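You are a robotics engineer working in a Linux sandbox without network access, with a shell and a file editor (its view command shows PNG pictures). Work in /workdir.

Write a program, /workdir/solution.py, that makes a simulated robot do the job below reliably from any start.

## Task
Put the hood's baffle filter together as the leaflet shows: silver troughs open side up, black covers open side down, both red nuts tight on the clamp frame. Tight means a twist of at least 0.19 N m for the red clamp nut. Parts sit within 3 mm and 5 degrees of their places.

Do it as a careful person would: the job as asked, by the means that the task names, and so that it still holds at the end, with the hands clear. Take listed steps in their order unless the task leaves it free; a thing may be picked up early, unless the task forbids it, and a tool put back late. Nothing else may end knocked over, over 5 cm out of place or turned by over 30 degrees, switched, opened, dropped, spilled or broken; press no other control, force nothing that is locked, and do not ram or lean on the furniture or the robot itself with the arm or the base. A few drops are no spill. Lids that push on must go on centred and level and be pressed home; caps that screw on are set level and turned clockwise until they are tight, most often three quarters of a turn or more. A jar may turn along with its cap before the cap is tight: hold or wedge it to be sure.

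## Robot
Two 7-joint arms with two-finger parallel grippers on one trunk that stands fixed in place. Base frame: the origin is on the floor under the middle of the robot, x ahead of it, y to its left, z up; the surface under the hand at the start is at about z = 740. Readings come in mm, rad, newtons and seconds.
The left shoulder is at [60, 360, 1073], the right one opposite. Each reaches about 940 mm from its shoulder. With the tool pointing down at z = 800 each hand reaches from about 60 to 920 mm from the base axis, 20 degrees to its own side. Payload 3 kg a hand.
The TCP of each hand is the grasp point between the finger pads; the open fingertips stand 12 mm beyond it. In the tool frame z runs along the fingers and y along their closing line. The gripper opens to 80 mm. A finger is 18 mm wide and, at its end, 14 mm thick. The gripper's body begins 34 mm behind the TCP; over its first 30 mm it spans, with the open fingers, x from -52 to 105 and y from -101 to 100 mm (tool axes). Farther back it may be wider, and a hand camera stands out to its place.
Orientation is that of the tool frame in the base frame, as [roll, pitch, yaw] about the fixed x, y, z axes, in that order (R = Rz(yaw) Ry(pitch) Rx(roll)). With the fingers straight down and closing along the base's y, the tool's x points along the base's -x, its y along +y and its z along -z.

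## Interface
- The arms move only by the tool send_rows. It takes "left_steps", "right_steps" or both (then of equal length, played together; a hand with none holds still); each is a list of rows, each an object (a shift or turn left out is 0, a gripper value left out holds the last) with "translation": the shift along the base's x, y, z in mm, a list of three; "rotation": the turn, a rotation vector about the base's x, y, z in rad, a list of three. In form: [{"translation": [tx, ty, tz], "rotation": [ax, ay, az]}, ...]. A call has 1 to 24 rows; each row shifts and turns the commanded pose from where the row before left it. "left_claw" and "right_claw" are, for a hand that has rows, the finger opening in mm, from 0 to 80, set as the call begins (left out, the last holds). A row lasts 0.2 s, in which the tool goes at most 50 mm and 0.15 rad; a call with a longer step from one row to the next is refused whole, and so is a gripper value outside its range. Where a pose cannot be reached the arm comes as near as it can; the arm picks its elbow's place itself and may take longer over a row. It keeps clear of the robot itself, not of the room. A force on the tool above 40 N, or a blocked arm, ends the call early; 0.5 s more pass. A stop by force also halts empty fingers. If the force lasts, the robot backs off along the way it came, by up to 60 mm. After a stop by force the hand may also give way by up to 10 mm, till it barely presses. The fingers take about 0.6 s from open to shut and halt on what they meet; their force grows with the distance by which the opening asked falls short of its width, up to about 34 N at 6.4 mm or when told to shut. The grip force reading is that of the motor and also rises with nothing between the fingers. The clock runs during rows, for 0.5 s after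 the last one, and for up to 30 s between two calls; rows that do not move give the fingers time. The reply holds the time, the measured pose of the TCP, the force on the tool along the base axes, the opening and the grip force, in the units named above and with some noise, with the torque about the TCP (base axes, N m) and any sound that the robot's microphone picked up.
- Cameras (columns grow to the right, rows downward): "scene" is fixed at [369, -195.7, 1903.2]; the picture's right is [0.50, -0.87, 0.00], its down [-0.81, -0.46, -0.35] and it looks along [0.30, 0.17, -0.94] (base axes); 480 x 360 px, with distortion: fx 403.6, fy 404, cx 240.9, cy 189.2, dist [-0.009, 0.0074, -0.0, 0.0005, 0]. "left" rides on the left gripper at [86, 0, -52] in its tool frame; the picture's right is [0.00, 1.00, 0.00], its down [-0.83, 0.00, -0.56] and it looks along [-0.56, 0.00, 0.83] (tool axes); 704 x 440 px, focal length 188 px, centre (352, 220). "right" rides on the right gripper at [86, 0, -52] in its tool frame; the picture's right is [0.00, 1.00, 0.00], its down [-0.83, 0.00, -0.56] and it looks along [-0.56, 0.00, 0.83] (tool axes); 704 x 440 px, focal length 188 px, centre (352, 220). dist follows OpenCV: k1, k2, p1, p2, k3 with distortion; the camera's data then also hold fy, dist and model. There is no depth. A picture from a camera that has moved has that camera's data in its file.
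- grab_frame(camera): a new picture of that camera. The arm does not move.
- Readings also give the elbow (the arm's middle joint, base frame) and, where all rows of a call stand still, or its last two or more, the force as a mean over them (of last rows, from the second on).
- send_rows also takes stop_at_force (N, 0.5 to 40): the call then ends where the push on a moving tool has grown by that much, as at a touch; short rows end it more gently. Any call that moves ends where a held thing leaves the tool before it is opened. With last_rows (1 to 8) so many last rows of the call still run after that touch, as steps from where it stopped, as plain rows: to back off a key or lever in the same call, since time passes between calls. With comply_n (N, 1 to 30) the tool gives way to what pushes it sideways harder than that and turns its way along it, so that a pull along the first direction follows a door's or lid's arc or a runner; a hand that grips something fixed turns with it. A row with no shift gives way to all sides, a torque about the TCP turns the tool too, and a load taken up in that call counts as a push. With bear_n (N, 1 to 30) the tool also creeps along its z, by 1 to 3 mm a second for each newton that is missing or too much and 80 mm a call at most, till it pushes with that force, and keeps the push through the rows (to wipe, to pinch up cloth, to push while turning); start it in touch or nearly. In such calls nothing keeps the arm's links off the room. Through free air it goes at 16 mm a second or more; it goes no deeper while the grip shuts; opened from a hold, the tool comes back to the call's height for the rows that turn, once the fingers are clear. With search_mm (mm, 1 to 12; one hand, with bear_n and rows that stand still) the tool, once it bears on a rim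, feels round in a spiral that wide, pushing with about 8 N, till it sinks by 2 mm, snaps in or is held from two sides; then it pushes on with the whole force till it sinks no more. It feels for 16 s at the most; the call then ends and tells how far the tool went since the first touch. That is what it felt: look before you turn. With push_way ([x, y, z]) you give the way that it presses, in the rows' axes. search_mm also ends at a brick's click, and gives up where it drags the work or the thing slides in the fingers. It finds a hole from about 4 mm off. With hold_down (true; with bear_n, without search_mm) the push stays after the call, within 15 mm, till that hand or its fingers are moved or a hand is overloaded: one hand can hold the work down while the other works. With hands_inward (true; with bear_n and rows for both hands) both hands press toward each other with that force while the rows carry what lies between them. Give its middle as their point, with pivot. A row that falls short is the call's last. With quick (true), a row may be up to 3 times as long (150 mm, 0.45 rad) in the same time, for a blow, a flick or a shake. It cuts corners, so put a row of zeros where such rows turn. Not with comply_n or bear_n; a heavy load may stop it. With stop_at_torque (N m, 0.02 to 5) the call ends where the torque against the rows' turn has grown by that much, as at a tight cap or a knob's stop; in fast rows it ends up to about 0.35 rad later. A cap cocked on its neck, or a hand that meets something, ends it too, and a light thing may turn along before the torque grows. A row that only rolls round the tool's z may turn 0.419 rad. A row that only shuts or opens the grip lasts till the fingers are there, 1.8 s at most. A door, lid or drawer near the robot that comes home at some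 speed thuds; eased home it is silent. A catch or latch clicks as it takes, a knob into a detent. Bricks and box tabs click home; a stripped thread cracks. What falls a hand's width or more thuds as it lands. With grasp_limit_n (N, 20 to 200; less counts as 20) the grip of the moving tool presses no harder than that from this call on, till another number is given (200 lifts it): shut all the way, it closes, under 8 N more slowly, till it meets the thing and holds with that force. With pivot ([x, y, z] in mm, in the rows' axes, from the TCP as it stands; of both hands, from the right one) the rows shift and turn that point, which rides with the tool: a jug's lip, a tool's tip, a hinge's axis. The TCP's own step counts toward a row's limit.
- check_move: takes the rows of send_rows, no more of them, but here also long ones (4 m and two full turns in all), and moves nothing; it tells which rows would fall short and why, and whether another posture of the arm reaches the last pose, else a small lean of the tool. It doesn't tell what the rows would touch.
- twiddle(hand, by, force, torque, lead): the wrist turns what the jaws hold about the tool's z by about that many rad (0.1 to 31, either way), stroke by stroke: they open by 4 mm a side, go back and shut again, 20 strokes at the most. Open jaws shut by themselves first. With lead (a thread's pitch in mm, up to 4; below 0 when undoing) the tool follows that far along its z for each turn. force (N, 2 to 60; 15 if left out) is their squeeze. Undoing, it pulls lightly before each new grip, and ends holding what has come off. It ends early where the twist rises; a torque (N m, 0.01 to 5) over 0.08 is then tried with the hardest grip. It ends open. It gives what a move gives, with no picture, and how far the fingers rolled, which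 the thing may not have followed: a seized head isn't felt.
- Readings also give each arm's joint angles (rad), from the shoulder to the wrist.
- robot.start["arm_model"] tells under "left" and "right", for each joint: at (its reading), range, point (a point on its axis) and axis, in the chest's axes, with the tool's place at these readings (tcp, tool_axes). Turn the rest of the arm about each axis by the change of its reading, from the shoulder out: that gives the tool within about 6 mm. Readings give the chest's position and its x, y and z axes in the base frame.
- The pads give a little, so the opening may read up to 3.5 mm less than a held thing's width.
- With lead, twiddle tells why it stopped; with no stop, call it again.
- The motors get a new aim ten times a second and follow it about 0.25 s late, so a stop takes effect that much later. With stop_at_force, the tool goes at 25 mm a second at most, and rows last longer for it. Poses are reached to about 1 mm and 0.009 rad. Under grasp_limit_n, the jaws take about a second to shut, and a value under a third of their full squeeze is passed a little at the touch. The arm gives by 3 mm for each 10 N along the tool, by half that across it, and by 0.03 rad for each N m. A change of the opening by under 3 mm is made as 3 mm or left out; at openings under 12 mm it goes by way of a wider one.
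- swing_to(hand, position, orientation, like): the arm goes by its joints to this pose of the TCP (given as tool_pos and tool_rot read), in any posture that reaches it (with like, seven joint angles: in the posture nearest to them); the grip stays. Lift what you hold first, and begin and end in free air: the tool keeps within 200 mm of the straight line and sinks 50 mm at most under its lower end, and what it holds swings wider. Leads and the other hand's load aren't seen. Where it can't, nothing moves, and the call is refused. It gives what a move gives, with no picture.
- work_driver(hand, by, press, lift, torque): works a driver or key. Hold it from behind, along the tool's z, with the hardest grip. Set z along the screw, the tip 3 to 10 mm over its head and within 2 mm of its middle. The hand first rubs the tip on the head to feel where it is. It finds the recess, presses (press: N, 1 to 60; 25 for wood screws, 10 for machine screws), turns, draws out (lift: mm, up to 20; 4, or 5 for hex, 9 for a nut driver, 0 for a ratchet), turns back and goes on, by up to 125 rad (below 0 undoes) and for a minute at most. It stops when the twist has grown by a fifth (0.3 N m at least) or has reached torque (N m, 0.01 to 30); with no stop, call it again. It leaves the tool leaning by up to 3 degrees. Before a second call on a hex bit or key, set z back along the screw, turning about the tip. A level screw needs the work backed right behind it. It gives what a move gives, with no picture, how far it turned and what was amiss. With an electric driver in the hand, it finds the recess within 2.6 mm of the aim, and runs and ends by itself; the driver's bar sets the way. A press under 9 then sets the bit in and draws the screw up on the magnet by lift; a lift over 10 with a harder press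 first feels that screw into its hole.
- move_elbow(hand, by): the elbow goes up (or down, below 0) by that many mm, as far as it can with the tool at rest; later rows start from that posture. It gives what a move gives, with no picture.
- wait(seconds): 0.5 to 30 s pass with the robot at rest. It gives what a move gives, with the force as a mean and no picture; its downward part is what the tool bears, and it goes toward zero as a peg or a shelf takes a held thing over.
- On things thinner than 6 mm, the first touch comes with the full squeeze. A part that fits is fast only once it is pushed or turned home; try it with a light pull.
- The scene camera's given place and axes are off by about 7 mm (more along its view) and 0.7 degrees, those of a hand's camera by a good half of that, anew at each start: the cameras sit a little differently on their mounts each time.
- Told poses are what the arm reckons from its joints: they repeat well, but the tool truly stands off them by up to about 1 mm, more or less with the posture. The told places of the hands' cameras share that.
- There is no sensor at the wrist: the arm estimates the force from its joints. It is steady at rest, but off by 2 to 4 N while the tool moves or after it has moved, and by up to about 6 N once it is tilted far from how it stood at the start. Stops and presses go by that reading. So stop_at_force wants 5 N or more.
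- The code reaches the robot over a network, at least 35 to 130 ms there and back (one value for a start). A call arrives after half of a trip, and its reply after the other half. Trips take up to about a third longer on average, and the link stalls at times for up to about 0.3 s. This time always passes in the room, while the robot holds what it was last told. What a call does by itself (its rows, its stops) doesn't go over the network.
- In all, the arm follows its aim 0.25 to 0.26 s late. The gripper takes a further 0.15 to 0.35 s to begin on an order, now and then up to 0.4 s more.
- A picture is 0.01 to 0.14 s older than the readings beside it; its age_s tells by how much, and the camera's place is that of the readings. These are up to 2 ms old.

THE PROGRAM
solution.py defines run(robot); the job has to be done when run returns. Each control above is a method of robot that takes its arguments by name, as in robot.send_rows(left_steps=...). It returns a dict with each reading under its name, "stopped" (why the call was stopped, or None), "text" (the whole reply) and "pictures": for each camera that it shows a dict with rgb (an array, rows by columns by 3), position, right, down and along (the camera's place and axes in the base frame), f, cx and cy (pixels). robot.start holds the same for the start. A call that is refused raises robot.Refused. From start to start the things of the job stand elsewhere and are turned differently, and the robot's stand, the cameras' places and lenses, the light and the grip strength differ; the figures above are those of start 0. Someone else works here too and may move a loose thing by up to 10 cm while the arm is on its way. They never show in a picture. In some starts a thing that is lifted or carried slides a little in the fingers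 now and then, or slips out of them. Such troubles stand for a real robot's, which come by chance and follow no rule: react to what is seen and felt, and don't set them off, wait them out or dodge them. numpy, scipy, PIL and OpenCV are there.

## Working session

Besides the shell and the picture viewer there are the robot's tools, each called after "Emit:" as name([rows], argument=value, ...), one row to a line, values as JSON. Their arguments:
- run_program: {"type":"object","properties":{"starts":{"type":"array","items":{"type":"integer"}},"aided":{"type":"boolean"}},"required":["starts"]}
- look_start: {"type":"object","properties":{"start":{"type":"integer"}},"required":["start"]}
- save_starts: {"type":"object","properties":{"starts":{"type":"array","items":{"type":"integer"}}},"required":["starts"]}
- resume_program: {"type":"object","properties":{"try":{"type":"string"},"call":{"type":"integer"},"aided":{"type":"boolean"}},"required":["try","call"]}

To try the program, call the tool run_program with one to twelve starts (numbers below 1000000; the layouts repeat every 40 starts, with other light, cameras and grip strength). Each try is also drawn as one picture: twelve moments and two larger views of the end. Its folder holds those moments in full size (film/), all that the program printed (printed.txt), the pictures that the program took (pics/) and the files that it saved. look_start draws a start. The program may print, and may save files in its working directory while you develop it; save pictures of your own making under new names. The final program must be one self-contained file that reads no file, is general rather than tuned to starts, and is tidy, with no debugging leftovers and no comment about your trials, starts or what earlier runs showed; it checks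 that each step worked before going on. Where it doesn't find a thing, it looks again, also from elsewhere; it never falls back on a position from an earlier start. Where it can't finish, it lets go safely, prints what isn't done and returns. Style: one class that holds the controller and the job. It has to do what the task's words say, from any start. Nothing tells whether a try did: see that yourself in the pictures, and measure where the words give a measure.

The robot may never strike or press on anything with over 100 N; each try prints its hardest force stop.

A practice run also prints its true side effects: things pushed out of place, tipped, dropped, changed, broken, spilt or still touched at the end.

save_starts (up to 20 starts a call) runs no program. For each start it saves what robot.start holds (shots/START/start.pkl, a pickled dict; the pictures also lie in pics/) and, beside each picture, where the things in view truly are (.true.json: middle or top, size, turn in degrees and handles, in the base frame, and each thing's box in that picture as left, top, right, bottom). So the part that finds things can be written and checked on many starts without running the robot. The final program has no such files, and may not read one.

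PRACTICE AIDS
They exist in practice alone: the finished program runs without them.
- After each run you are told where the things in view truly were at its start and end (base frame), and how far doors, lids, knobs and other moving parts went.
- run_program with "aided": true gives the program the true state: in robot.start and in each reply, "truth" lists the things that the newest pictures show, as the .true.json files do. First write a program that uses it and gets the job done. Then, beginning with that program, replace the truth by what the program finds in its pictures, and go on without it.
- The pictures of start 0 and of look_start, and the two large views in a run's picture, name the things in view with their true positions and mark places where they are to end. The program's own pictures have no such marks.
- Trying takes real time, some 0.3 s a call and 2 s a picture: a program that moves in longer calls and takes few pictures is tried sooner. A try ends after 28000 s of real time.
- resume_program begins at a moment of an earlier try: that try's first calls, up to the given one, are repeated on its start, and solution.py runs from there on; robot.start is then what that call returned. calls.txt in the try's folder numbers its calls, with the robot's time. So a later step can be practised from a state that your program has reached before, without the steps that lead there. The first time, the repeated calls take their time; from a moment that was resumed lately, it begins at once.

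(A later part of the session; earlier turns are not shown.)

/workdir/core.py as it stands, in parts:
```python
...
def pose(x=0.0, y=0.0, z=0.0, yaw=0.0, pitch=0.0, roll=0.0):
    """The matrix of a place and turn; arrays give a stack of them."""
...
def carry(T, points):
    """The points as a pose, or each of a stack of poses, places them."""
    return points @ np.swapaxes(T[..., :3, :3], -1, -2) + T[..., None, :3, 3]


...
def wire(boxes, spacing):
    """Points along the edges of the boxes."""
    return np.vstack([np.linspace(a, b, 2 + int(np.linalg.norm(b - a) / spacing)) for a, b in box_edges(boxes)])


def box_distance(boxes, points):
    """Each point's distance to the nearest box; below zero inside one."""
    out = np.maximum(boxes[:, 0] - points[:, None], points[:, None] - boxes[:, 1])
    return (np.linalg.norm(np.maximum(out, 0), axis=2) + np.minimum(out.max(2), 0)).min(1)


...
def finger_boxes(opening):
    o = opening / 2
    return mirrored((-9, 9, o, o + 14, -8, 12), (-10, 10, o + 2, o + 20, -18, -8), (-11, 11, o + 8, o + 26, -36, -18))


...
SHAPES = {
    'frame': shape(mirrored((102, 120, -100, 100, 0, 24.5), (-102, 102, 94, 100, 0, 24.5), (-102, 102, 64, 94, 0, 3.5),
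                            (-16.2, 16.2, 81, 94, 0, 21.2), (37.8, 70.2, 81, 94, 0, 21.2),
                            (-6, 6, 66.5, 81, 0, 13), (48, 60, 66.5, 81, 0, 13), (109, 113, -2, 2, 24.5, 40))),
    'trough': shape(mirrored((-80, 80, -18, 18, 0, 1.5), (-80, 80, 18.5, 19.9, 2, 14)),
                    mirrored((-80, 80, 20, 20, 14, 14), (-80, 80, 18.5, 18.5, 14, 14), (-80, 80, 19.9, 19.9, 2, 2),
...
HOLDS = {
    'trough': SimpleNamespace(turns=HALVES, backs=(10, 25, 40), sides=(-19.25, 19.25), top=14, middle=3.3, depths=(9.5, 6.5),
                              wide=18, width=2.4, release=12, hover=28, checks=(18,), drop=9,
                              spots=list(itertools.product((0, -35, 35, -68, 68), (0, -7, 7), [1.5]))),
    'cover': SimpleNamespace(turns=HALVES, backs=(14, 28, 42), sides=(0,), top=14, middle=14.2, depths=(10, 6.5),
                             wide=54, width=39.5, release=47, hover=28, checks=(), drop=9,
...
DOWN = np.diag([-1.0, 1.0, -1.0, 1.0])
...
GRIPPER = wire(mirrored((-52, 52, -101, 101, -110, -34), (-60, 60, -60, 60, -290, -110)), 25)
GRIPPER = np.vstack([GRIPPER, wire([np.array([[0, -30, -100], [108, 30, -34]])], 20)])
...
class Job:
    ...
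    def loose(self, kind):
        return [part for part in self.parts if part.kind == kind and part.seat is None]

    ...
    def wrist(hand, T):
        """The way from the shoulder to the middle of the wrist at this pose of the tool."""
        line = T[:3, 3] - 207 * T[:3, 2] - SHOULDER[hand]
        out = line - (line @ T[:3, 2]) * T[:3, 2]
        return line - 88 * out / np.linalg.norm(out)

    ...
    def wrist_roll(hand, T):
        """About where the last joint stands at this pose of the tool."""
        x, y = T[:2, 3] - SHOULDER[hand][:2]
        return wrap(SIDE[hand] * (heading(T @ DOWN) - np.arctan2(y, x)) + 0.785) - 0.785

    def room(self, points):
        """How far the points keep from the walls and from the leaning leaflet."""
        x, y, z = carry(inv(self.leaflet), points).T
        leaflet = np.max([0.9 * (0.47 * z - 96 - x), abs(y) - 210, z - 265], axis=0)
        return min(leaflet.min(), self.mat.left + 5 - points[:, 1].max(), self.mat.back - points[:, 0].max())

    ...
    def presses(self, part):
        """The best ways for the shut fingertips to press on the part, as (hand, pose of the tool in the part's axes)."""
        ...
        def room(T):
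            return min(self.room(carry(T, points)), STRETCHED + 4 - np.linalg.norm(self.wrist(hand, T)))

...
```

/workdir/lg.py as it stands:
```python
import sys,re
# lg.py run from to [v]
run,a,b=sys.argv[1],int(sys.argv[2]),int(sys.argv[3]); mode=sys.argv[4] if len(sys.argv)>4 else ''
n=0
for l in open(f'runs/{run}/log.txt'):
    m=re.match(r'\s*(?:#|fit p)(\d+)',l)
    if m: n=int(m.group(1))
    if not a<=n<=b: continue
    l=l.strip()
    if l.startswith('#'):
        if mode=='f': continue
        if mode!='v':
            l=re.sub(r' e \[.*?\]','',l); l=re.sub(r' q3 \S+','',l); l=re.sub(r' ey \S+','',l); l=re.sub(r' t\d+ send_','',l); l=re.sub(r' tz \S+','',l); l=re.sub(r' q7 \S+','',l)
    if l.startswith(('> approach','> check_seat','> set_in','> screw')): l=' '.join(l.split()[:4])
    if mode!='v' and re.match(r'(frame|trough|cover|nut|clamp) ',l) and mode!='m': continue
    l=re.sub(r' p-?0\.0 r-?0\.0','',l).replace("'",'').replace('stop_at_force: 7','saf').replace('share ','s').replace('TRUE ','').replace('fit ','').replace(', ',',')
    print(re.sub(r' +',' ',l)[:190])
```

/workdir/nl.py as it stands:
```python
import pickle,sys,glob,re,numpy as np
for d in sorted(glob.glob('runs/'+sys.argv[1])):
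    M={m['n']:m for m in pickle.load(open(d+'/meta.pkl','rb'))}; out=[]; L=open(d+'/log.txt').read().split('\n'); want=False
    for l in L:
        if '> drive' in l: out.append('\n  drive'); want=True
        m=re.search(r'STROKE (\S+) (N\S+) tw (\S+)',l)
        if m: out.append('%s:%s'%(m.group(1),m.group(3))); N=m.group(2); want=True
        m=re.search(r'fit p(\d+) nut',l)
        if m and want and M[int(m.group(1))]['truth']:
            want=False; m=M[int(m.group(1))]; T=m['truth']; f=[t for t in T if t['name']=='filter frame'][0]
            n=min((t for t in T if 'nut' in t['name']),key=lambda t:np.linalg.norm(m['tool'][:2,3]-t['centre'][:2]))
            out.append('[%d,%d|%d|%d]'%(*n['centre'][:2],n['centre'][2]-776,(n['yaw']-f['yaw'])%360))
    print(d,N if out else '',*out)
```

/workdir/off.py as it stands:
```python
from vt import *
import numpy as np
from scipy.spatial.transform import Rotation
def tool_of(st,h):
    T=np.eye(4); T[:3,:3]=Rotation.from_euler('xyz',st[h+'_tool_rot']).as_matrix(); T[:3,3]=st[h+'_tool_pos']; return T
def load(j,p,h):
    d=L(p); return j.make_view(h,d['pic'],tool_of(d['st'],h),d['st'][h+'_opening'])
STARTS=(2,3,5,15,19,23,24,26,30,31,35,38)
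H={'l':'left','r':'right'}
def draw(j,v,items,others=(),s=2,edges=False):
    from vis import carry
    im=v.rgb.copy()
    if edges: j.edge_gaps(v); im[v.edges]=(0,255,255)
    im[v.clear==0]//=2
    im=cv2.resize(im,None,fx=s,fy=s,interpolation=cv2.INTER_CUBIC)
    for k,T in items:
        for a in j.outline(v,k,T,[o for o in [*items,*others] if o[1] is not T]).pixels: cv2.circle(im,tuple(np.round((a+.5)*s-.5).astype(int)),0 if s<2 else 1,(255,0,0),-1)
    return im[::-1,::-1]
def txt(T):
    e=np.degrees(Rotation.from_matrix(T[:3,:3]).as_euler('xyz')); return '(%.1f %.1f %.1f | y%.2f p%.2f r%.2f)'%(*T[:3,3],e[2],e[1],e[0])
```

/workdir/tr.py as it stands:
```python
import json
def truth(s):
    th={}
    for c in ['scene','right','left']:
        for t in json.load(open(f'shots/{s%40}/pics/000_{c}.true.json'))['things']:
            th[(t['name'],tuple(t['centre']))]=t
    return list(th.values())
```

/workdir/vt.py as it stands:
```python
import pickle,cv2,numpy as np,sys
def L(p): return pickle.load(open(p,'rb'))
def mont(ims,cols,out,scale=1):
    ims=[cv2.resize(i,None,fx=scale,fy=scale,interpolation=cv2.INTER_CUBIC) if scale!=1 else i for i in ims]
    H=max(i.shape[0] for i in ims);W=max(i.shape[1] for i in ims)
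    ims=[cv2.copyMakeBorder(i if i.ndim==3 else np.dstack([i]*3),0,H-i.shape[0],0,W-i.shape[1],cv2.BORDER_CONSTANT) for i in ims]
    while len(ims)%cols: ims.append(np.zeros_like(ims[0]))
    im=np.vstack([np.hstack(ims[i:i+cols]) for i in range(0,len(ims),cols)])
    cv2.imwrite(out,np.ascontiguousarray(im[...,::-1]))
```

Emit:
run_program(starts=[41,44,45,46,47,48,49,51,52,53,54,56], aided=true)

```text
start 41: the program ran to its end; ended at 904 s after 605 calls; force stops 0; side effects: none; picture: runs/033_start41/film.png
truly, at the start (base frame, mm): filter frame middle [528.0, 65.0, 760.0], turned 1.0 degrees; silver trough middle [399.0, 283.0, 747.0], turned 145.0 degrees; silver trough middle [596.0, 276.0, 747.0], turned 24.0 degrees; silver trough middle [713.0, 269.0, 747.0], turned -17.0 degrees; silver trough middle [799.0, 230.0, 747.0], turned -177.0 degrees; black cover middle [748.0, 429.0, 747.0], turned 76.0 degrees; black cover middle [724.0, 554.0, 747.0], turned 110.0 degrees; black cover middle [412.0, -409.0, 747.0], turned -65.0 degrees; clamp frame middle [734.0, -215.0, 756.0], turned -96.0 degrees; red clamp nut middle [513.0, -246.0, 747.0], turned -52.0 degrees; red clamp nut middle [710.0, -435.0, 747.0], turned 169.0 degrees
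truly, at the end (base frame, mm): filter frame middle [528.0, 65.0, 760.0], turned -1.0 degrees; silver trough middle [555.0, 65.0, 751.0], turned -1.0 degrees; silver trough middle [609.0, 64.0, 751.0], turned -1.0 degrees; silver trough middle [501.0, 66.0, 751.0], turned 179.0 degrees; silver trough middle [447.0, 66.0, 751.0], turned 179.0 degrees; black cover middle [582.0, 65.0, 758.0], turned -1.0 degrees; black cover middle [528.0, 65.0, 758.0], turned -1.0 degrees; black cover middle [474.0, 66.0, 758.0], turned -1.0 degrees; clamp frame middle [528.0, 65.0, 781.0], turned 179.0 degrees; red clamp nut middle [639.0, 64.0, 776.0], turned -69.0 degrees; red clamp nut middle [417.0, 66.0, 776.0], turned 177.0 degrees
The baffle filter is together and both nuts are tight.
t903 calls 605 elbow 427 no_approach#124 no_pick#124 down#164 drag#265

start 44: the program ran to its end; ended at 889 s after 592 calls; force stops 0; side effects: none; picture: runs/033_start44/film.png
truly, at the start (base frame, mm): filter frame middle [721.0, 88.0, 760.0], turned 92.0 degrees; silver trough middle [597.0, 330.0, 747.0], turned -70.0 degrees; silver trough middle [749.0, 328.0, 747.0], turned 0.0 degrees; silver trough middle [824.0, 330.0, 747.0], turned 10.0 degrees; silver trough middle [915.0, 288.0, 747.0], turned -1.0 degrees; black cover middle [787.0, 473.0, 747.0], turned -107.0 degrees; black cover middle [803.0, 602.0, 747.0], turned -116.0 degrees; black cover middle [526.0, -117.0, 747.0], turned 114.0 degrees; clamp frame middle [818.0, -193.0, 756.0], turned -98.0 degrees; red clamp nut middle [652.0, -90.0, 747.0], turned 177.0 degrees; red clamp nut middle [858.0, -435.0, 747.0], turned 167.0 degrees
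truly, at the end (base frame, mm): filter frame middle [721.0, 89.0, 760.0], turned 90.0 degrees; silver trough middle [721.0, 8.0, 751.0], turned -90.0 degrees; silver trough middle [721.0, 62.0, 751.0], turned -90.0 degrees; silver trough middle [721.0, 116.0, 751.0], turned -90.0 degrees; silver trough middle [721.0, 170.0, 751.0], turned 90.0 degrees; black cover middle [721.0, 35.0, 758.0], turned -90.0 degrees; black cover middle [721.0, 89.0, 758.0], turned -90.0 degrees; black cover middle [721.0, 143.0, 758.0], turned 90.0 degrees; clamp frame middle [721.0, 89.0, 781.0], turned -90.0 degrees; red clamp nut middle [720.0, -22.0, 776.0], turned 161.0 degrees; red clamp nut middle [721.0, 200.0, 776.0], turned 144.0 degrees
The baffle filter is together and both nuts are tight.
t889 calls 592 elbow 450 drag#126 drag#230 down#280 down#440

start 45: the program ran to its end; ended at 951 s after 638 calls; force stops 0; side effects: none; picture: runs/033_start45/film.png
truly, at the start (base frame, mm): filter frame middle [632.0, -70.0, 760.0], turned -12.0 degrees; silver trough middle [529.0, 136.0, 747.0], turned -89.0 degrees; silver trough middle [681.0, 157.0, 747.0], turned -12.0 degrees; silver trough middle [783.0, 181.0, 747.0], turned 4.0 degrees; silver trough middle [864.0, 107.0, 747.0], turned 14.0 degrees; black cover middle [646.0, 311.0, 747.0], turned -105.0 degrees; black cover middle [761.0, 445.0, 747.0], turned -92.0 degrees; black cover middle [648.0, -575.0, 747.0], turned -71.0 degrees; clamp frame middle [787.0, -366.0, 756.0], turned -83.0 degrees; red clamp nut middle [432.0, -154.0, 747.0], turned 49.0 degrees; red clamp nut middle [577.0, -319.0, 747.0], turned -106.0 degrees
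truly, at the end (base frame, mm): filter frame middle [632.0, -72.0, 760.0], turned -15.0 degrees; silver trough middle [711.0, -93.0, 751.0], turned 165.0 degrees; silver trough middle [659.0, -79.0, 751.0], turned -15.0 degrees; silver trough middle [606.0, -65.0, 751.0], turned -15.0 degrees; silver trough middle [554.0, -51.0, 751.0], turned -15.0 degrees; black cover middle [685.0, -86.0, 758.0], turned 165.0 degrees; black cover middle [633.0, -71.0, 758.0], turned 165.0 degrees; black cover middle [580.0, -58.0, 758.0], turned -15.0 degrees; clamp frame middle [633.0, -71.0, 781.0], turned 164.0 degrees; red clamp nut middle [739.0, -102.0, 776.0], turned 18.0 degrees; red clamp nut middle [525.0, -42.0, 776.0], turned -117.0 degrees
The baffle filter is together and both nuts are tight.
t950 calls 638 elbow 411 left_the#100 RECOVER#100 UNSEATED#112 drag#174 drag#183 down#201 no_approach#254 no_pick#254 drag#314 left_the#372 RECOVER#372 UNSEATED#383 no_pick#383

start 46: the program ran to its end; ended at 761 s after 524 calls; force stops 0; side effects: none; picture: runs/033_start46/film.png
truly, at the start (base frame, mm): filter frame middle [659.0, -18.0, 760.0], turned -96.0 degrees; silver trough middle [434.0, 55.0, 747.0], turned -158.0 degrees; silver trough middle [648.0, 260.0, 747.0], turned -5.0 degrees; silver trough middle [737.0, 218.0, 747.0], turned 16.0 degrees; silver trough middle [824.0, 230.0, 747.0], turned 0.0 degrees; black cover middle [528.0, 359.0, 747.0], turned 34.0 degrees; black cover middle [888.0, 456.0, 747.0], turned -178.0 degrees; black cover middle [522.0, -265.0, 747.0], turned -123.0 degrees; clamp frame middle [739.0, -306.0, 756.0], turned -88.0 degrees; red clamp nut middle [534.0, -374.0, 747.0], turned 83.0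 degrees; red clamp nut middle [630.0, -521.0, 747.0], turned 99.0 degrees; baffle filter leaflet middle [968.0, -14.0, 873.0], turned -90.0 degrees
truly, at the end (base frame, mm): filter frame middle [660.0, -21.0, 760.0], turned -97.0 degrees; silver trough middle [670.0, 59.0, 751.0], turned -96.0 degrees; silver trough middle [657.0, -48.0, 751.0], turned -96.0 degrees; silver trough middle [664.0, 6.0, 751.0], turned 84.0 degrees; silver trough middle [651.0, -101.0, 751.0], turned 83.0 degrees; black cover middle [666.0, 32.0, 758.0], turned 84.0 degrees; black cover middle [660.0, -21.0, 758.0], turned 83.0 degrees; black cover middle [654.0, -75.0, 758.0], turned -97.0 degrees; clamp frame middle [660.0, -21.0, 781.0], turned 84.0 degrees; red clamp nut middle [673.0, 89.0, 776.0], turned -8.0 degrees; red clamp nut middle [647.0, -132.0, 776.0], turned 97.0 degrees
The baffle filter is together and both nuts are tight.
t760 calls 524 elbow 423 down#153 drag#254

start 47: the program ran to its end; ended at 342 s after 212 calls; force stops 0; side effects: none; picture: runs/033_start47/film.png
truly, at the start (base frame, mm): filter frame middle [698.0, -14.0, 760.0], turned 102.0 degrees; silver trough middle [473.0, 236.0, 747.0], turned 159.0 degrees; silver trough middle [590.0, 237.0, 747.0], turned 169.0 degrees; silver trough middle [688.0, 235.0, 747.0], turned 5.0 degrees; silver trough middle [908.0, 304.0, 747.0], turned 145.0 degrees; black cover middle [684.0, 356.0, 747.0], turned -89.0 degrees; black cover middle [537.0, 450.0, 747.0], turned -98.0 degrees; black cover middle [445.0, -403.0, 747.0], turned 127.0 degrees; clamp frame middle [734.0, -294.0, 756.0], turned -90.0 degrees; red clamp nut middle [665.0, -462.0, 747.0], turned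 78.0 degrees; red clamp nut middle [462.0, -218.0, 747.0], turned 76.0 degrees
truly, at the end (base frame, mm): filter frame middle [699.0, -14.0, 760.0], turned 102.0 degrees; silver trough middle [704.0, -40.0, 751.0], turned 102.0 degrees; silver trough middle [716.0, -93.0, 751.0], turned 102.0 degrees; silver trough middle [693.0, 11.0, 751.0], turned 102.0 degrees; silver trough middle [976.0, 280.0, 747.0], turned 141.0 degrees; black cover middle [684.0, 356.0, 747.0], turned -89.0 degrees; black cover middle [537.0, 450.0, 747.0], turned -98.0 degrees; black cover middle [445.0, -403.0, 747.0], turned 127.0 degrees; clamp frame middle [734.0, -294.0, 756.0], turned -90.0 degrees; red clamp nut middle [665.0, -462.0, 747.0], turned 78.0 degrees; red clamp nut middle [462.0, -218.0, 747.0], turned 76.0 degrees
Stopped: cannot get at the next trough
Not done: trough, cover, cover, cover, clamp, nut, nut
t342 calls 212 elbow 374 drag#141 no_approach#165

start 48: the program ran to its end; ended at 1287 s after 883 calls; force stops 0; side effects: none; picture: runs/033_start48/film.png
truly, at the start (base frame, mm): filter frame middle [702.0, 94.0, 760.0], turned -180.0 degrees; silver trough middle [619.0, 339.0, 747.0], turned -21.0 degrees; silver trough middle [442.0, 363.0, 747.0], turned 147.0 degrees; silver trough middle [717.0, 326.0, 747.0], turned -4.0 degrees; silver trough middle [799.0, 339.0, 747.0], turned -8.0 degrees; black cover middle [663.0, 491.0, 747.0], turned -83.0 degrees; black cover middle [704.0, 575.0, 747.0], turned 80.0 degrees; black cover middle [442.0, -11.0, 747.0], turned -156.0 degrees; clamp frame middle [734.0, -194.0, 756.0], turned -90.0 degrees; red clamp nut middle [479.0, -323.0, 747.0], turned 38.0 degrees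; red clamp nut middle [529.0, -338.0, 747.0], turned -80.0 degrees
truly, at the end (base frame, mm): filter frame middle [631.0, 93.0, 760.0], turned 176.0 degrees; silver trough middle [711.0, 88.0, 751.0], turned 176.0 degrees; silver trough middle [657.0, 92.0, 751.0], turned -4.0 degrees; silver trough middle [603.0, 95.0, 751.0], turned 176.0 degrees; silver trough middle [550.0, 99.0, 751.0], turned 176.0 degrees; black cover middle [577.0, 97.0, 758.0], turned 176.0 degrees; black cover middle [631.0, 94.0, 758.0], turned -4.0 degrees; black cover middle [684.0, 90.0, 758.0], turned 176.0 degrees; clamp frame middle [632.0, 93.0, 781.0], turned 176.0 degrees; red clamp nut middle [520.0, 101.0, 776.0], turned 37.0 degrees; red clamp nut middle [742.0, 86.0, 776.0], turned -102.0 degrees
The baffle filter is together and both nuts are tight.
t1287 calls 883 elbow 454 shift#39 drag#153 left_the#171 RECOVER#171 UNSEATED#182 no_pick#182 down#193 left_the#286 RECOVER#292 UNSEATED#305 no_pick#315 no_pick#325 no_pick#335 no_pick#344 no_pick#354 no_pick#364 no_pick#373 UNSEATED#403 no_approach#403 no_pick#403 no_approach#421 no_pick#421 left_the#430 RECOVER#431 down#43

start 49: the program ran to its end; ended at 804 s after 550 calls; force stops 0; side effects: none; picture: runs/033_start49/film.png
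truly, at the start (base frame, mm): filter frame middle [707.0, -21.0, 760.0], turned -88.0 degrees; silver trough middle [497.0, 166.0, 747.0], turned 31.0 degrees; silver trough middle [614.0, 227.0, 747.0], turned 5.0 degrees; silver trough middle [693.0, 231.0, 747.0], turned -8.0 degrees; silver trough middle [820.0, 207.0, 747.0], turned -2.0 degrees; black cover middle [795.0, 371.0, 747.0], turned -94.0 degrees; black cover middle [495.0, 457.0, 747.0], turned 70.0 degrees; black cover middle [516.0, -263.0, 747.0], turned -163.0 degrees; clamp frame middle [734.0, -294.0, 756.0], turned -90.0 degrees; red clamp nut middle [677.0, -530.0, 747.0], turned -157.0 degrees; red clamp nut middle [726.0, -499.0, 747.0], turned 161.0 degrees
truly, at the end (base frame, mm): filter frame middle [708.0, -24.0, 760.0], turned -90.0 degrees; silver trough middle [709.0, -105.0, 751.0], turned -90.0 degrees; silver trough middle [709.0, -51.0, 751.0], turned -90.0 degrees; silver trough middle [708.0, 3.0, 751.0], turned 90.0 degrees; silver trough middle [708.0, 57.0, 751.0], turned 90.0 degrees; black cover middle [708.0, 30.0, 758.0], turned -90.0 degrees; black cover middle [708.0, -24.0, 758.0], turned -90.0 degrees; black cover middle [709.0, -78.0, 758.0], turned -90.0 degrees; clamp frame middle [709.0, -25.0, 781.0], turned -90.0 degrees; red clamp nut middle [708.0, 87.0, 776.0], turned -168.0 degrees; red clamp nut middle [709.0, -135.0, 776.0], turned 171.0 degrees
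The baffle filter is together and both nuts are tight.
t804 calls 550 elbow 392 drag#130 down#434

start 51: the program ran to its end; ended at 896 s after 627 calls; force stops 0; side effects: none; picture: runs/033_start51/film.png
truly, at the start (base frame, mm): filter frame middle [601.0, -22.0, 760.0], turned 160.0 degrees; silver trough middle [506.0, 255.0, 747.0], turned -87.0 degrees; silver trough middle [638.0, 219.0, 747.0], turned -5.0 degrees; silver trough middle [725.0, 227.0, 747.0], turned -6.0 degrees; silver trough middle [798.0, 204.0, 747.0], turned -2.0 degrees; black cover middle [568.0, 366.0, 747.0], turned -76.0 degrees; black cover middle [701.0, 478.0, 747.0], turned -96.0 degrees; black cover middle [576.0, -289.0, 747.0], turned -178.0 degrees; clamp frame middle [767.0, -330.0, 756.0], turned -105.0 degrees; red clamp nut middle [446.0, -266.0, 747.0], turned 85.0 degrees; red clamp nut middle [511.0, -458.0, 747.0], turned -16.0 degrees
truly, at the end (base frame, mm): filter frame middle [601.0, -23.0, 760.0], turned 159.0 degrees; silver trough middle [677.0, -52.0, 751.0], turned 159.0 degrees; silver trough middle [627.0, -32.0, 751.0], turned -21.0 degrees; silver trough middle [576.0, -13.0, 751.0], turned 159.0 degrees; silver trough middle [526.0, 6.0, 751.0], turned -21.0 degrees; black cover middle [652.0, -42.0, 758.0], turned 159.0 degrees; black cover middle [601.0, -23.0, 758.0], turned 159.0 degrees; black cover middle [551.0, -4.0, 758.0], turned -21.0 degrees; clamp frame middle [601.0, -24.0, 781.0], turned 159.0 degrees; red clamp nut middle [705.0, -63.0, 776.0], turned 62.0 degrees; red clamp nut middle [497.0, 16.0, 776.0], turned 29.0 degrees
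The baffle filter is together and both nuts are tight.
t895 calls 627 elbow 407 left_the#112 RECOVER#112 UNSEATED#124 no_pick#124 left_the#136 RECOVER#136 UNSEATED#150 drag#190 down#209 left_the#223 RECOVER#223 UNSEATED#235 no_pick#235 drag#321

start 52: the program ran to its end; ended at 848 s after 606 calls; force stops 0; side effects: none; picture: runs/033_start52/film.png
truly, at the start (base frame, mm): filter frame middle [710.0, -1.0, 760.0], turned -86.0 degrees; silver trough middle [522.0, 338.0, 747.0], turned -163.0 degrees; silver trough middle [388.0, 55.0, 747.0], turned 101.0 degrees; silver trough middle [722.0, 221.0, 747.0], turned 1.0 degrees; silver trough middle [908.0, 287.0, 747.0], turned -105.0 degrees; black cover middle [687.0, 352.0, 747.0], turned -85.0 degrees; black cover middle [667.0, 490.0, 747.0], turned 29.0 degrees; black cover middle [572.0, -239.0, 747.0], turned 1.0 degrees; clamp frame middle [740.0, -295.0, 756.0], turned -82.0 degrees; red clamp nut middle [557.0, -104.0, 747.0], turned -133.0 degrees; red clamp nut middle [484.0, -275.0, 747.0], turned -156.0 degrees
truly, at the end (base frame, mm): filter frame middle [713.0, 1.0, 760.0], turned -88.0 degrees; silver trough middle [712.0, 28.0, 751.0], turned -88.0 degrees; silver trough middle [717.0, -80.0, 751.0], turned 92.0 degrees; silver trough middle [714.0, -27.0, 751.0], turned 92.0 degrees; silver trough middle [709.0, 82.0, 751.0], turned -88.0 degrees; black cover middle [711.0, 55.0, 758.0], turned -88.0 degrees; black cover middle [713.0, 1.0, 758.0], turned -88.0 degrees; black cover middle [715.0, -53.0, 758.0], turned 92.0 degrees; clamp frame middle [713.0, 1.0, 781.0], turned 92.0 degrees; red clamp nut middle [717.0, -110.0, 776.0], turned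 -171.0 degrees; red clamp nut middle [708.0, 112.0, 776.0], turned -171.0 degrees
The baffle filter is together and both nuts are tight.
t848 calls 606 elbow 405 drag#263 no_approach#279 no_pick#279 down#472

start 53: the program ran to its end; ended at 841 s after 585 calls; force stops 0; side effects: none; picture: runs/033_start53/film.png
truly, at the start (base frame, mm): filter frame middle [673.0, 56.0, 760.0], turned 10.0 degrees; silver trough middle [499.0, 265.0, 747.0], turned -137.0 degrees; silver trough middle [697.0, 311.0, 747.0], turned 5.0 degrees; silver trough middle [772.0, 274.0, 747.0], turned 5.0 degrees; silver trough middle [863.0, 282.0, 747.0], turned -7.0 degrees; black cover middle [878.0, 419.0, 747.0], turned -93.0 degrees; black cover middle [811.0, 504.0, 747.0], turned 74.0 degrees; black cover middle [549.0, -242.0, 747.0], turned -114.0 degrees; clamp frame middle [771.0, -231.0, 756.0], turned -88.0 degrees; red clamp nut middle [491.0, -404.0, 747.0], turned 91.0 degrees; red clamp nut middle [574.0, -352.0, 747.0], turned -131.0 degrees; baffle filter leaflet middle [1009.0, 24.0, 873.0], turned -90.0 degrees
truly, at the end (base frame, mm): filter frame middle [662.0, 58.0, 760.0], turned 3.0 degrees; silver trough middle [742.0, 62.0, 751.0], turned -177.0 degrees; silver trough middle [634.0, 57.0, 751.0], turned 3.0 degrees; silver trough middle [688.0, 60.0, 751.0], turned 3.0 degrees; silver trough middle [580.0, 54.0, 751.0], turned -177.0 degrees; black cover middle [607.0, 55.0, 758.0], turned -177.0 degrees; black cover middle [661.0, 58.0, 758.0], turned 3.0 degrees; black cover middle [715.0, 61.0, 758.0], turned -177.0 degrees; clamp frame middle [661.0, 58.0, 781.0], turned -177.0 degrees; red clamp nut middle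 [551.0, 52.0, 776.0], turned 92.0 degrees; red clamp nut middle [773.0, 63.0, 776.0], turned -164.0 degrees
The baffle filter is together and both nuts are tight.
t840 calls 585 elbow 401 shift#38 drag#145 down#334

start 54: the program ran to its end; ended at 826 s after 572 calls; force stops 0; side effects: none; picture: runs/033_start54/film.png
truly, at the start (base frame, mm): filter frame middle [654.0, -11.0, 760.0], turned 163.0 degrees; silver trough middle [507.0, 239.0, 747.0], turned -121.0 degrees; silver trough middle [699.0, 235.0, 747.0], turned -11.0 degrees; silver trough middle [772.0, 221.0, 747.0], turned 1.0 degrees; silver trough middle [857.0, 209.0, 747.0], turned -4.0 degrees; black cover middle [627.0, 381.0, 747.0], turned -103.0 degrees; black cover middle [744.0, 466.0, 747.0], turned -88.0 degrees; black cover middle [509.0, -237.0, 747.0], turned 109.0 degrees; clamp frame middle [793.0, -298.0, 756.0], turned -90.0 degrees; red clamp nut middle [835.0, -521.0, 747.0], turned -73.0 degrees; red clamp nut middle [746.0, -485.0, 747.0], turned 83.0 degrees
truly, at the end (base frame, mm): filter frame middle [657.0, -17.0, 760.0], turned 161.0 degrees; silver trough middle [734.0, -43.0, 751.0], turned 161.0 degrees; silver trough middle [632.0, -9.0, 751.0], turned 161.0 degrees; silver trough middle [683.0, -25.0, 751.0], turned -19.0 degrees; silver trough middle [580.0, 8.0, 751.0], turned 162.0 degrees; black cover middle [708.0, -34.0, 758.0], turned 161.0 degrees; black cover middle [657.0, -17.0, 758.0], turned 161.0 degrees; black cover middle [606.0, 0.0, 758.0], turned 161.0 degrees; clamp frame middle [658.0, -17.0, 781.0], turned 161.0 degrees; red clamp nut middle [552.0, 19.0, 776.0], turned -93.0 degrees; red clamp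 nut middle [762.0, -53.0, 776.0], turned 66.0 degrees
The baffle filter is together and both nuts are tight.
t826 calls 572 elbow 420 drag#135 no_approach#239 no_pick#239 down#447

start 56: the program ran to its end; ended at 1052 s after 657 calls; force stops 4, the hardest at 45 N; side effects: none; picture: runs/033_start56/film.png
truly, at the start (base frame, mm): filter frame middle [696.0, 130.0, 760.0], turned -94.0 degrees; silver trough middle [523.0, 352.0, 747.0], turned -123.0 degrees; silver trough middle [701.0, 366.0, 747.0], turned -6.0 degrees; silver trough middle [773.0, 364.0, 747.0], turned 0.0 degrees; silver trough middle [854.0, 257.0, 747.0], turned -3.0 degrees; black cover middle [557.0, 451.0, 747.0], turned 89.0 degrees; black cover middle [748.0, 652.0, 747.0], turned -66.0 degrees; black cover middle [608.0, -161.0, 747.0], turned 13.0 degrees; clamp frame middle [795.0, -169.0, 756.0], turned -95.0 degrees; red clamp nut middle [480.0, -211.0, 747.0], turned -131.0 degrees; red clamp nut middle [539.0, -312.0, 747.0], turned -32.0 degrees
truly, at the end (base frame, mm): filter frame middle [695.0, 130.0, 760.0], turned -94.0 degrees; silver trough middle [698.0, 157.0, 751.0], turned -93.0 degrees; silver trough middle [700.0, 210.0, 751.0], turned -94.0 degrees; silver trough middle [694.0, 103.0, 751.0], turned -93.0 degrees; silver trough middle [691.0, 49.0, 751.0], turned -94.0 degrees; black cover middle [577.0, 383.0, 747.0], turned 90.0 degrees; black cover middle [748.0, 652.0, 747.0], turned -66.0 degrees; black cover middle [717.0, 184.0, 764.0], turned 86.0 degrees; clamp frame middle [795.0, -169.0, 756.0], turned -95.0 degrees; red clamp nut middle [480.0, -211.0, 747.0], turned -131.0 degrees; red clamp nut middle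 [539.0, -312.0, 747.0], turned -32.0 degrees
Stopped: dev limit
Not done: cover, cover, cover, clamp, nut, nut
t1051 calls 657 elbow 396 left_the#48 RECOVER#48 UNSEATED#61 left_the#71 RECOVER#71 UNSEATED#84 drag#165 no_approach#182 drag#182 no_approach#207 no_pick#207 drag#207 RECOVER#229 down#230 left_the#275 RECOVER#275 UNSEATED#288 no_pick#288 left_the#326 RECOVER#326 UNSEATED#338 no_pick#338 left_the#378 RECOVER#384 UNSEATED#397
```

```bash
cd /workdir; python lg.py 033_start47 138 170 m | cut -c1-170; python nl.py '033*' | cut -c1-400 | grep -v drive; for d in runs/033*; do grep -o "N[0-9]* " $d/log.txt | sort | uniq -c | sort -k1nr | sed -n 2,3p | tr -s ' \n' ' '; grep "STROKE 1" $d/log.txt | awk '{printf "%s ",$5}'; echo; done
```

```text
#138 l5 (674.9 8.0 772.7|y12.1 p-0.1 r0.1) o 0.0 N21 F [0.5,2.1,1.3] {saf}
#139 l7 (675.0 8.2 761.1|y12.1 p-0.1 r0.1) o 0.0 N22 F [0.0,1.8,-0.6] {saf}
#140 l4 (675.3 7.9 759.2|y12.1 p-0.1 r0.1) o 0.0 N22 F [-2.9,3.7,5.6] {bear_n: 6}
TOUCH trough -0.1 d[1.2 1.5 0. ] yaw -0.1 tilt 0
#141 l9 (674.6 7.8 856.7|y12.1 p-0.1 r0.1) o 0.0 N21 F [-0.5,0.1,-0.7]
> drag left trough grip(0.4 6.8 16.5|y150.0 p35.0 r0.0) at(913.0 304.0 740.0|y54.0) shift[ 0. 45.]
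> approach left trough
#142 l6 (744.9 139.0 855.2|y11.9 p-0.1 r0.1) o 0.0 N22 F [-1.0,1.3,0.5] {left_claw: 0}
#143 l24 (745.1 138.7 854.5|y-142.6 p32.3 r-0.2) o 0.0 N22 F [-1.0,0.2,-1.0] {left_claw: 0}
#144 l4 (744.9 139.0 855.3|y-156.2 p34.9 r-0.4) o 0.0 N22 F [0.2,0.5,-0.1] {left_claw: 0}
#145 l8 (907.4 308.4 852.6|y-156.1 p35.0 r-0.2) o 0.0 N22 F [-1.9,0.8,-1.9] {left_claw: 0}
p146 trough (908.1 304.7 740.0|y55.0) s1.00 d[0.1 0.7 0. ] yaw -0.0 tilt 0
#147 l4 (902.7 309.0 789.0|y-155.0 p35.1 r-0.1) o 0.0 N22 F [-1.1,0.9,1.1]
p148 trough (935.9 307.5 740.0|y58.1) s0.10 d[-40.1 27.5 0. ] yaw 7.1 tilt 0
> survey
#149 l7 (902.3 309.6 856.4|y-155.0 p35.1 r-0.1) o 0.0 N22 F [-2.3,1.6,-0.4]
#150 l8 (721.1 339.6 1041.6|y-155.3 p35.2 r-0.3) o 0.0 N21 F [-0.4,-0.3,-1.1]
#151 l24 (721.1 339.4 1041.4|y-0.8 p0.4 r-0.2) o 0.0 N21 F [-0.4,-0.5,-0.7]
#152 l2 (721.6 339.5 1040.9|y-0.3 p0.3 r-0.2) o 0.0 N22 F [-0.4,0.0,-0.1]
#153 l8 (539.8 370.6 1227.0|y-0.3 p0.1 r-0.2) o 0.0 N22 F [0.1,1.8,0.1]
#154 l11 (660.0 237.2 1036.6|y68.3 p0.1 r-0.3) o 20.0 N0 F [-0.4,0.1,-0.5] {left_claw: 20,right_claw: 20}
#154 r11 (659.7 -235.8 1037.7|y-68.3 p-0.2 r0.1) o 20.0 N0 F [-2.2,-1.0,-0.8] {left_claw: 20,right_claw: 20}
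#157 l20 (676.6 326.3 1037.0|y-72.5 p0.0 r-0.2) o 20.0 N0 F [-0.8,0.2,-0.8] {left_claw: 20,right_claw: 20}
#157 r20 (676.4 -324.7 1037.6|y72.4 p-0.1 r0.3) o 20.0 N0 F [-1.3,0.9,1.9] {left_claw: 20,right_claw: 20}
#158 t254 swing l0 (676.9 325.8 1037.3|y-72.5 p0.0 r-0.2) o 20.0 N0 F [0.0,-0.5,-1.2]
#161 l11 (444.7 298.8 1040.0|y-3.2 p0.0 r-0.3) o 20.0 N0 F [0.1,-0.7,0.2] {left_claw: 20,right_claw: 20}
#161 r11 (444.9 -296.8 1037.5|y3.1 p-0.3 r-0.0) o 20.0 N0 F [0.3,-0.7,1.3] {left_claw: 20,right_claw: 20}
#163 t259 swing r0 (445.1 -296.9 1037.6|y3.2 p-0.3 r-0.1) o 20.0 N0 F [-0.8,-0.2,0.0]
#165 l8 (539.8 371.2 1229.7|y0.1 p0.2 r0.0) o 20.0 N0 F [-0.2,2.1,0.2]
#165 r8 (540.2 -450.1 1229.9|y0.1 p0.0 r-0.1) o 20.0 N0 F [-1.1,-0.1,-0.5]
mat [580,-608,220,1075] leaflet (958.0 -44.0 740.0|y2.0)
frame None (703.0 -14.0 740.0|y101.9)
trough 2 (697.4 12.4 744.0|y-168.1)
trough 0 (719.7 -93.3 744.0|y11.9)
trough 1 (708.6 -40.4 744.0|y11.9)
clamp None (733.0 -293.0 740.0|y90.0)
nut None (463.0 -218.0 740.0|y0.0)
nut None (667.0 -464.0 740.0|y0.0)
cover None (538.0 448.0 740.0|y171.0)
cover None (442.0 -404.0 740.0|y39.0)
cover None (685.0 355.0 740.0|y3.0)
trough None (976.0 271.0 740.0|y51.0)
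< approach FAILED
> survey
#166 l11 (660.7 234.8 1039.5|y68.5 p-0.1 r-0.1) o 20.0 N0 F [-2.1,-0.2,0.7] {left_claw: 20,right_claw: 20}
#166 r11 (661.3 -234.4 1040.6|y-68.6 p0.1 r-0.0) o 20.0 N0 F [-0.6,-0.9,1.0] {left_claw: 20,right_claw: 20}
#169 l20 (675.7 325.9 1039.4|y-69.9 p0.0 r0.1) o 20.0 N0 F [-1.7,-0.1,0.5] {left_claw: 20,right_claw: 20}
#169 r20 (675.5 -324.7 1040.1|y69.6 p0.0 r-0.1) o 20.0 N0 F [-1.4,1.3,1.4] {left_claw: 20,right_claw: 20}
#170 t275 swing l0 (675.5 325.3 1039.7|y-69.8 p0.0 r0.1) o 20.0 N0 F [-2.0,0.1,0.8]
runs/033_start41 N24 
runs/033_start44 N23 
runs/033_start45 N25 
runs/033_start46 N27 
runs/033_start47 
runs/033_start48 N24 
runs/033_start49 N26 
runs/033_start51 N30 
runs/033_start52 N25 
runs/033_start53 N31 
runs/033_start54 N26 
runs/033_start56 
 98 N43 73 N25 0.00 0.05 0.24 -0.05 0.24 0.02 0.03 0.01 0.23 0.20 0.25 
 162 N0 56 N18 -0.09 0.24 0.24 0.01 0.06 0.14 0.15 0.30 0.30 
 106 N43 54 N25 -0.13 -0.01 0.06 0.23 0.33 -0.03 0.26 0.05 0.26 
 153 N0 26 N19 0.25 0.03 0.13 0.22 0.20 0.29 
 30 N31 24 N22 
 282 N24 75 N19 -0.02 0.10 0.10 0.17 0.34 0.19 0.24 0.14 0.33 0.17 0.07 0.08 0.28 
 126 N38 37 N22 0.02 0.09 0.20 0.23 -0.01 0.26 0.19 0.27 
 184 N0 32 N21 0.14 -0.01 0.23 0.28 0.12 0.29 0.20 0.36 
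 141 N44 47 N25 0.19 0.13 0.31 0.28 0.06 0.37 0.20 0.21 
 169 N0 26 N22 0.20 0.30 0.28 -0.04 0.12 0.16 0.23 0.37 
 160 N0 30 N19 0.09 0.27 0.34 0.03 0.00 0.19 0.21 0.37 
 83 N33 45 N26 
```

View /workdir/runs/033_start47/film.png

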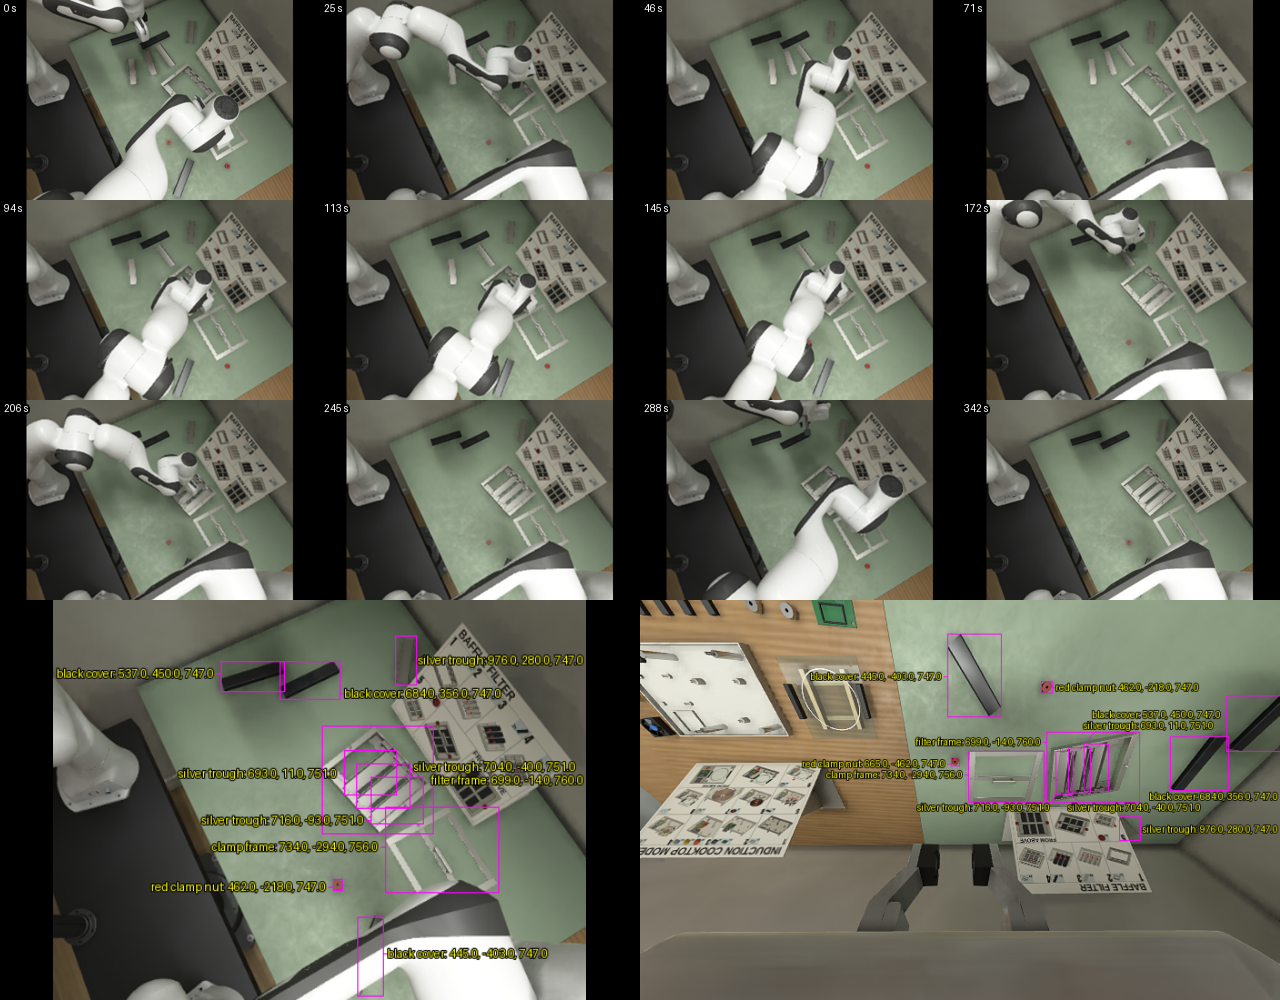

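```bash
cd /workdir; cat plantest.py | head -60; ls runs/033_start47/state*; cat > st.py <<'E'
import pickle,importlib,numpy as np
from core import *
def load(f):
    j=Job.__new__(Job); j.dice=np.random.default_rng(0)
    for k,v in pickle.load(open(f,'rb')).items(): setattr(j,k,v)
    return j
def txt(T):
    e=np.degrees(Rotation.from_matrix(T[:3,:3]).as_euler('xyz')); return '(%.1f %.1f %.1f|y%.1f p%.1f r%.1f)'%(*T[:3,3],e[2],e[1],e[0])
E
python - <<'E'
from st import *
j=load('runs/033_start47/state0165.pkl'); p=j.loose('trough')[0]; print(txt(p.T),txt(j.leaflet))
print(len(j.presses(p)))
R=[]
for (x,y,z),yaw,tilt in itertools.product(HOLDS['trough'].spots,np.arange(48)*np.pi/24,np.radians((0,8,15,-15,-25,-35,-42))):
    grip = pose(x, y, z, yaw, -tilt) @ pose(9 * np.sign(tilt), 0, 12) @ DOWN; T=p.T@grip; P=carry(T,GRIPPER)
    s=np.linalg.norm(j.wrist('left',T)); r=j.room(P)
    R.append((min(711-s,r-2,P[:,2].min()-740),x,y,np.degrees(yaw),np.degrees(tilt),s,r,P[:,2].min()-740,j.wrist_roll('left',T),box_distance(SHAPES['trough'].boxes, carry(grip, wire(finger_boxes(0), 3))).min()))
R=np.array(sorted(R,reverse=True)); print(R[:14].round(1))
E
```

```text
from core import *
import core,sys,time,pickle
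from tr import truth
from off import txt
from vt import L
K={'filter frame':'frame','silver trough':'trough','black cover':'cover','clamp frame':'clamp','red clamp nut':'nut'}
def job(s):
    d=L(f'shots/{s}/start.pkl'); j=Job(SimpleNamespace(start=d,Refused=ValueError))
    for t in truth(s):
        if t['name'] not in K: continue
        k=K[t['name']]; b=SimpleNamespace(kind=k,T=pose(*t['centre'][:2],740,np.radians(t['yaw']+90*(k in('trough','cover')))),seat=None)
        if k=='frame': j.frame=b; b.T=b.T@pose(yaw=np.pi*(b.T[0,0]>0))
        else: j.parts.append(b)
    R=pickle.load(open('rooms.pkl','rb')); j.mat,j.leaflet=R[s]; j.mat.near=min(j.mat.near,265)
    for t in truth(s):
        if 'leaflet' in t['name']: j.leaflet=pose(*t['centre'][:2],740,np.radians(t['yaw']+90))
    if s==36: j.leaflet=pose(1005,75,740)
    return j
def sim(j,log):
    for _ in range(16):
        seat=j.next_seat()
        if seat is None: break
        kind=SEATS[seat][0]
        p=j.frame_plan(seat)
        if p:
            log.append('FRAME%s(%d,%d,ap%d)'%(p.hand[0],*(p.goal-j.frame.T)[:2,3],j.hulls_apart(j.frame,p.goal))); j.move_frame(p.goal); j.active=p.hand; continue
        p=j.direct_plan(seat,j.loose(kind))
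        if p:
            tl=np.degrees(np.arccos(min(1,-p.grip[2,2]))); h=j.release_height(p.part,j.frame.T@p.seat,p.grip)
            log.append(kind[:2]+p.hand[0].upper()+('%d'%abs(p.grip[0,3]) if abs(p.grip[0,3])>15 else '')+('t%d'%round(tl) if tl>1 else '')+('^' if h-p.seat[2,3]>4 else '')); p.part.T=j.frame.T@p.seat; p.part.seat=seat; j.active=p.hand; continue
        p=j.relay_plan(seat,j.loose(kind))
        if p: log.append('RELAY%st%d'%(p.hand[0],round(np.degrees(np.arccos(min(1,-p.grip[2,2])))))); p.part.T=p.goal; j.active=p.hand; continue
        p=j.drag_plan(j.loose(kind)); p.start=p.part.T; p.goal=pose(*p.shift)@p.start; log.append('DRAG%s(%d,%d,t%d,o%d,ap%d)'%(p.hand[0],*(p.goal-p.start)[:2,3],round(np.degrees(np.arccos(min(1,-p.grip[2,2])))),np.hypot(*p.grip[:2,3]),j.hulls_apart(p.part,p.goal))); p.part.T=pose(*0.8*(p.goal-p.start)[:2,3])@p.start; j.active=p.hand
    return log
if __name__=='__main__':
  for s in map(int,sys.argv[1:]):
    t=time.time()
    log=[]
    try: print(s,' '.join(sim(job(s),log)),'%.0fs'%(time.time()-t),flush=True)
    except RuntimeError as e: print(s,' '.join(log),'FAIL',e,flush=True)
runs/033_start47/state0038.pkl
runs/033_start47/state0069.pkl
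runs/033_start47/state0098.pkl
runs/033_start47/state0141.pkl
runs/033_start47/state0165.pkl
runs/033_start47/state0176.pkl
runs/033_start47/state0188.pkl
runs/033_start47/state0200.pkl
runs/033_start47/state0212.pkl
(976.0 271.0 740.0|y51.0 p0.0 r0.0) (958.0 -44.0 740.0|y2.0 p0.0 r0.0)
0
[[-5.700e+00 -6.800e+01  7.000e+00  9.000e+01 -4.200e+01  7.167e+02
  -2.000e+00  6.900e+00 -3.700e+00  0.000e+00]
 [-9.100e+00 -6.800e+01  7.000e+00  9.750e+01 -4.200e+01  7.127e+02
  -7.100e+00  6.900e+00 -3.500e+00  0.000e+00]
 [-1.140e+01 -6.800e+01  0.000e+00  9.000e+01 -4.200e+01  7.224e+02
  -6.600e+00  6.900e+00 -3.700e+00  0.000e+00]
 [-1.170e+01 -6.800e+01  7.000e+00  8.250e+01 -4.200e+01  7.227e+02
  -4.500e+00  6.900e+00 -3.800e+00  0.000e+00]
 [-1.390e+01 -6.800e+01  0.000e+00  9.750e+01 -4.200e+01  7.184e+02
  -1.190e+01  6.900e+00 -3.500e+00  0.000e+00]
 [-1.400e+01 -6.800e+01  7.000e+00  9.000e+01 -3.500e+01  7.250e+02
  -1.080e+01  1.450e+01 -3.700e+00 -0.000e+00]
 [-1.680e+01 -3.500e+01  7.000e+00  1.050e+02 -4.200e+01  7.270e+02
  -1.480e+01  6.900e+00 -3.400e+00 -0.000e+00]
 [-1.690e+01 -6.800e+01  7.000e+00  9.750e+01 -3.500e+01  7.208e+02
  -1.490e+01  1.450e+01 -3.500e+00 -0.000e+00]
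 [-1.710e+01 -6.800e+01 -7.000e+00  9.000e+01 -4.200e+01  7.281e+02
  -1.120e+01  6.900e+00 -3.700e+00  0.000e+00]
 [-1.740e+01 -6.800e+01  0.000e+00  8.250e+01 -4.200e+01  7.284e+02
  -9.100e+00  6.900e+00 -3.800e+00  0.000e+00]
 [-1.800e+01 -6.800e+01  7.000e+00  1.050e+02 -4.200e+01  7.103e+02
  -1.600e+01  6.900e+00 -3.400e+00 -0.000e+00]
 [-1.860e+01 -6.800e+01 -7.000e+00  9.750e+01 -4.200e+01  7.242e+02
  -1.660e+01  6.900e+00 -3.500e+00 -5.000e-01]
 [-1.880e+01 -3.500e+01  7.000e+00  9.750e+01 -4.200e+01  7.298e+02
  -9.900e+00  6.900e+00 -3.600e+00  0.000e+00]
 [-1.970e+01 -6.800e+01  7.000e+00  8.250e+01 -3.500e+01  7.307e+02
  -1.440e+01  1.450e+01 -3.800e+00 -0.000e+00]]
```

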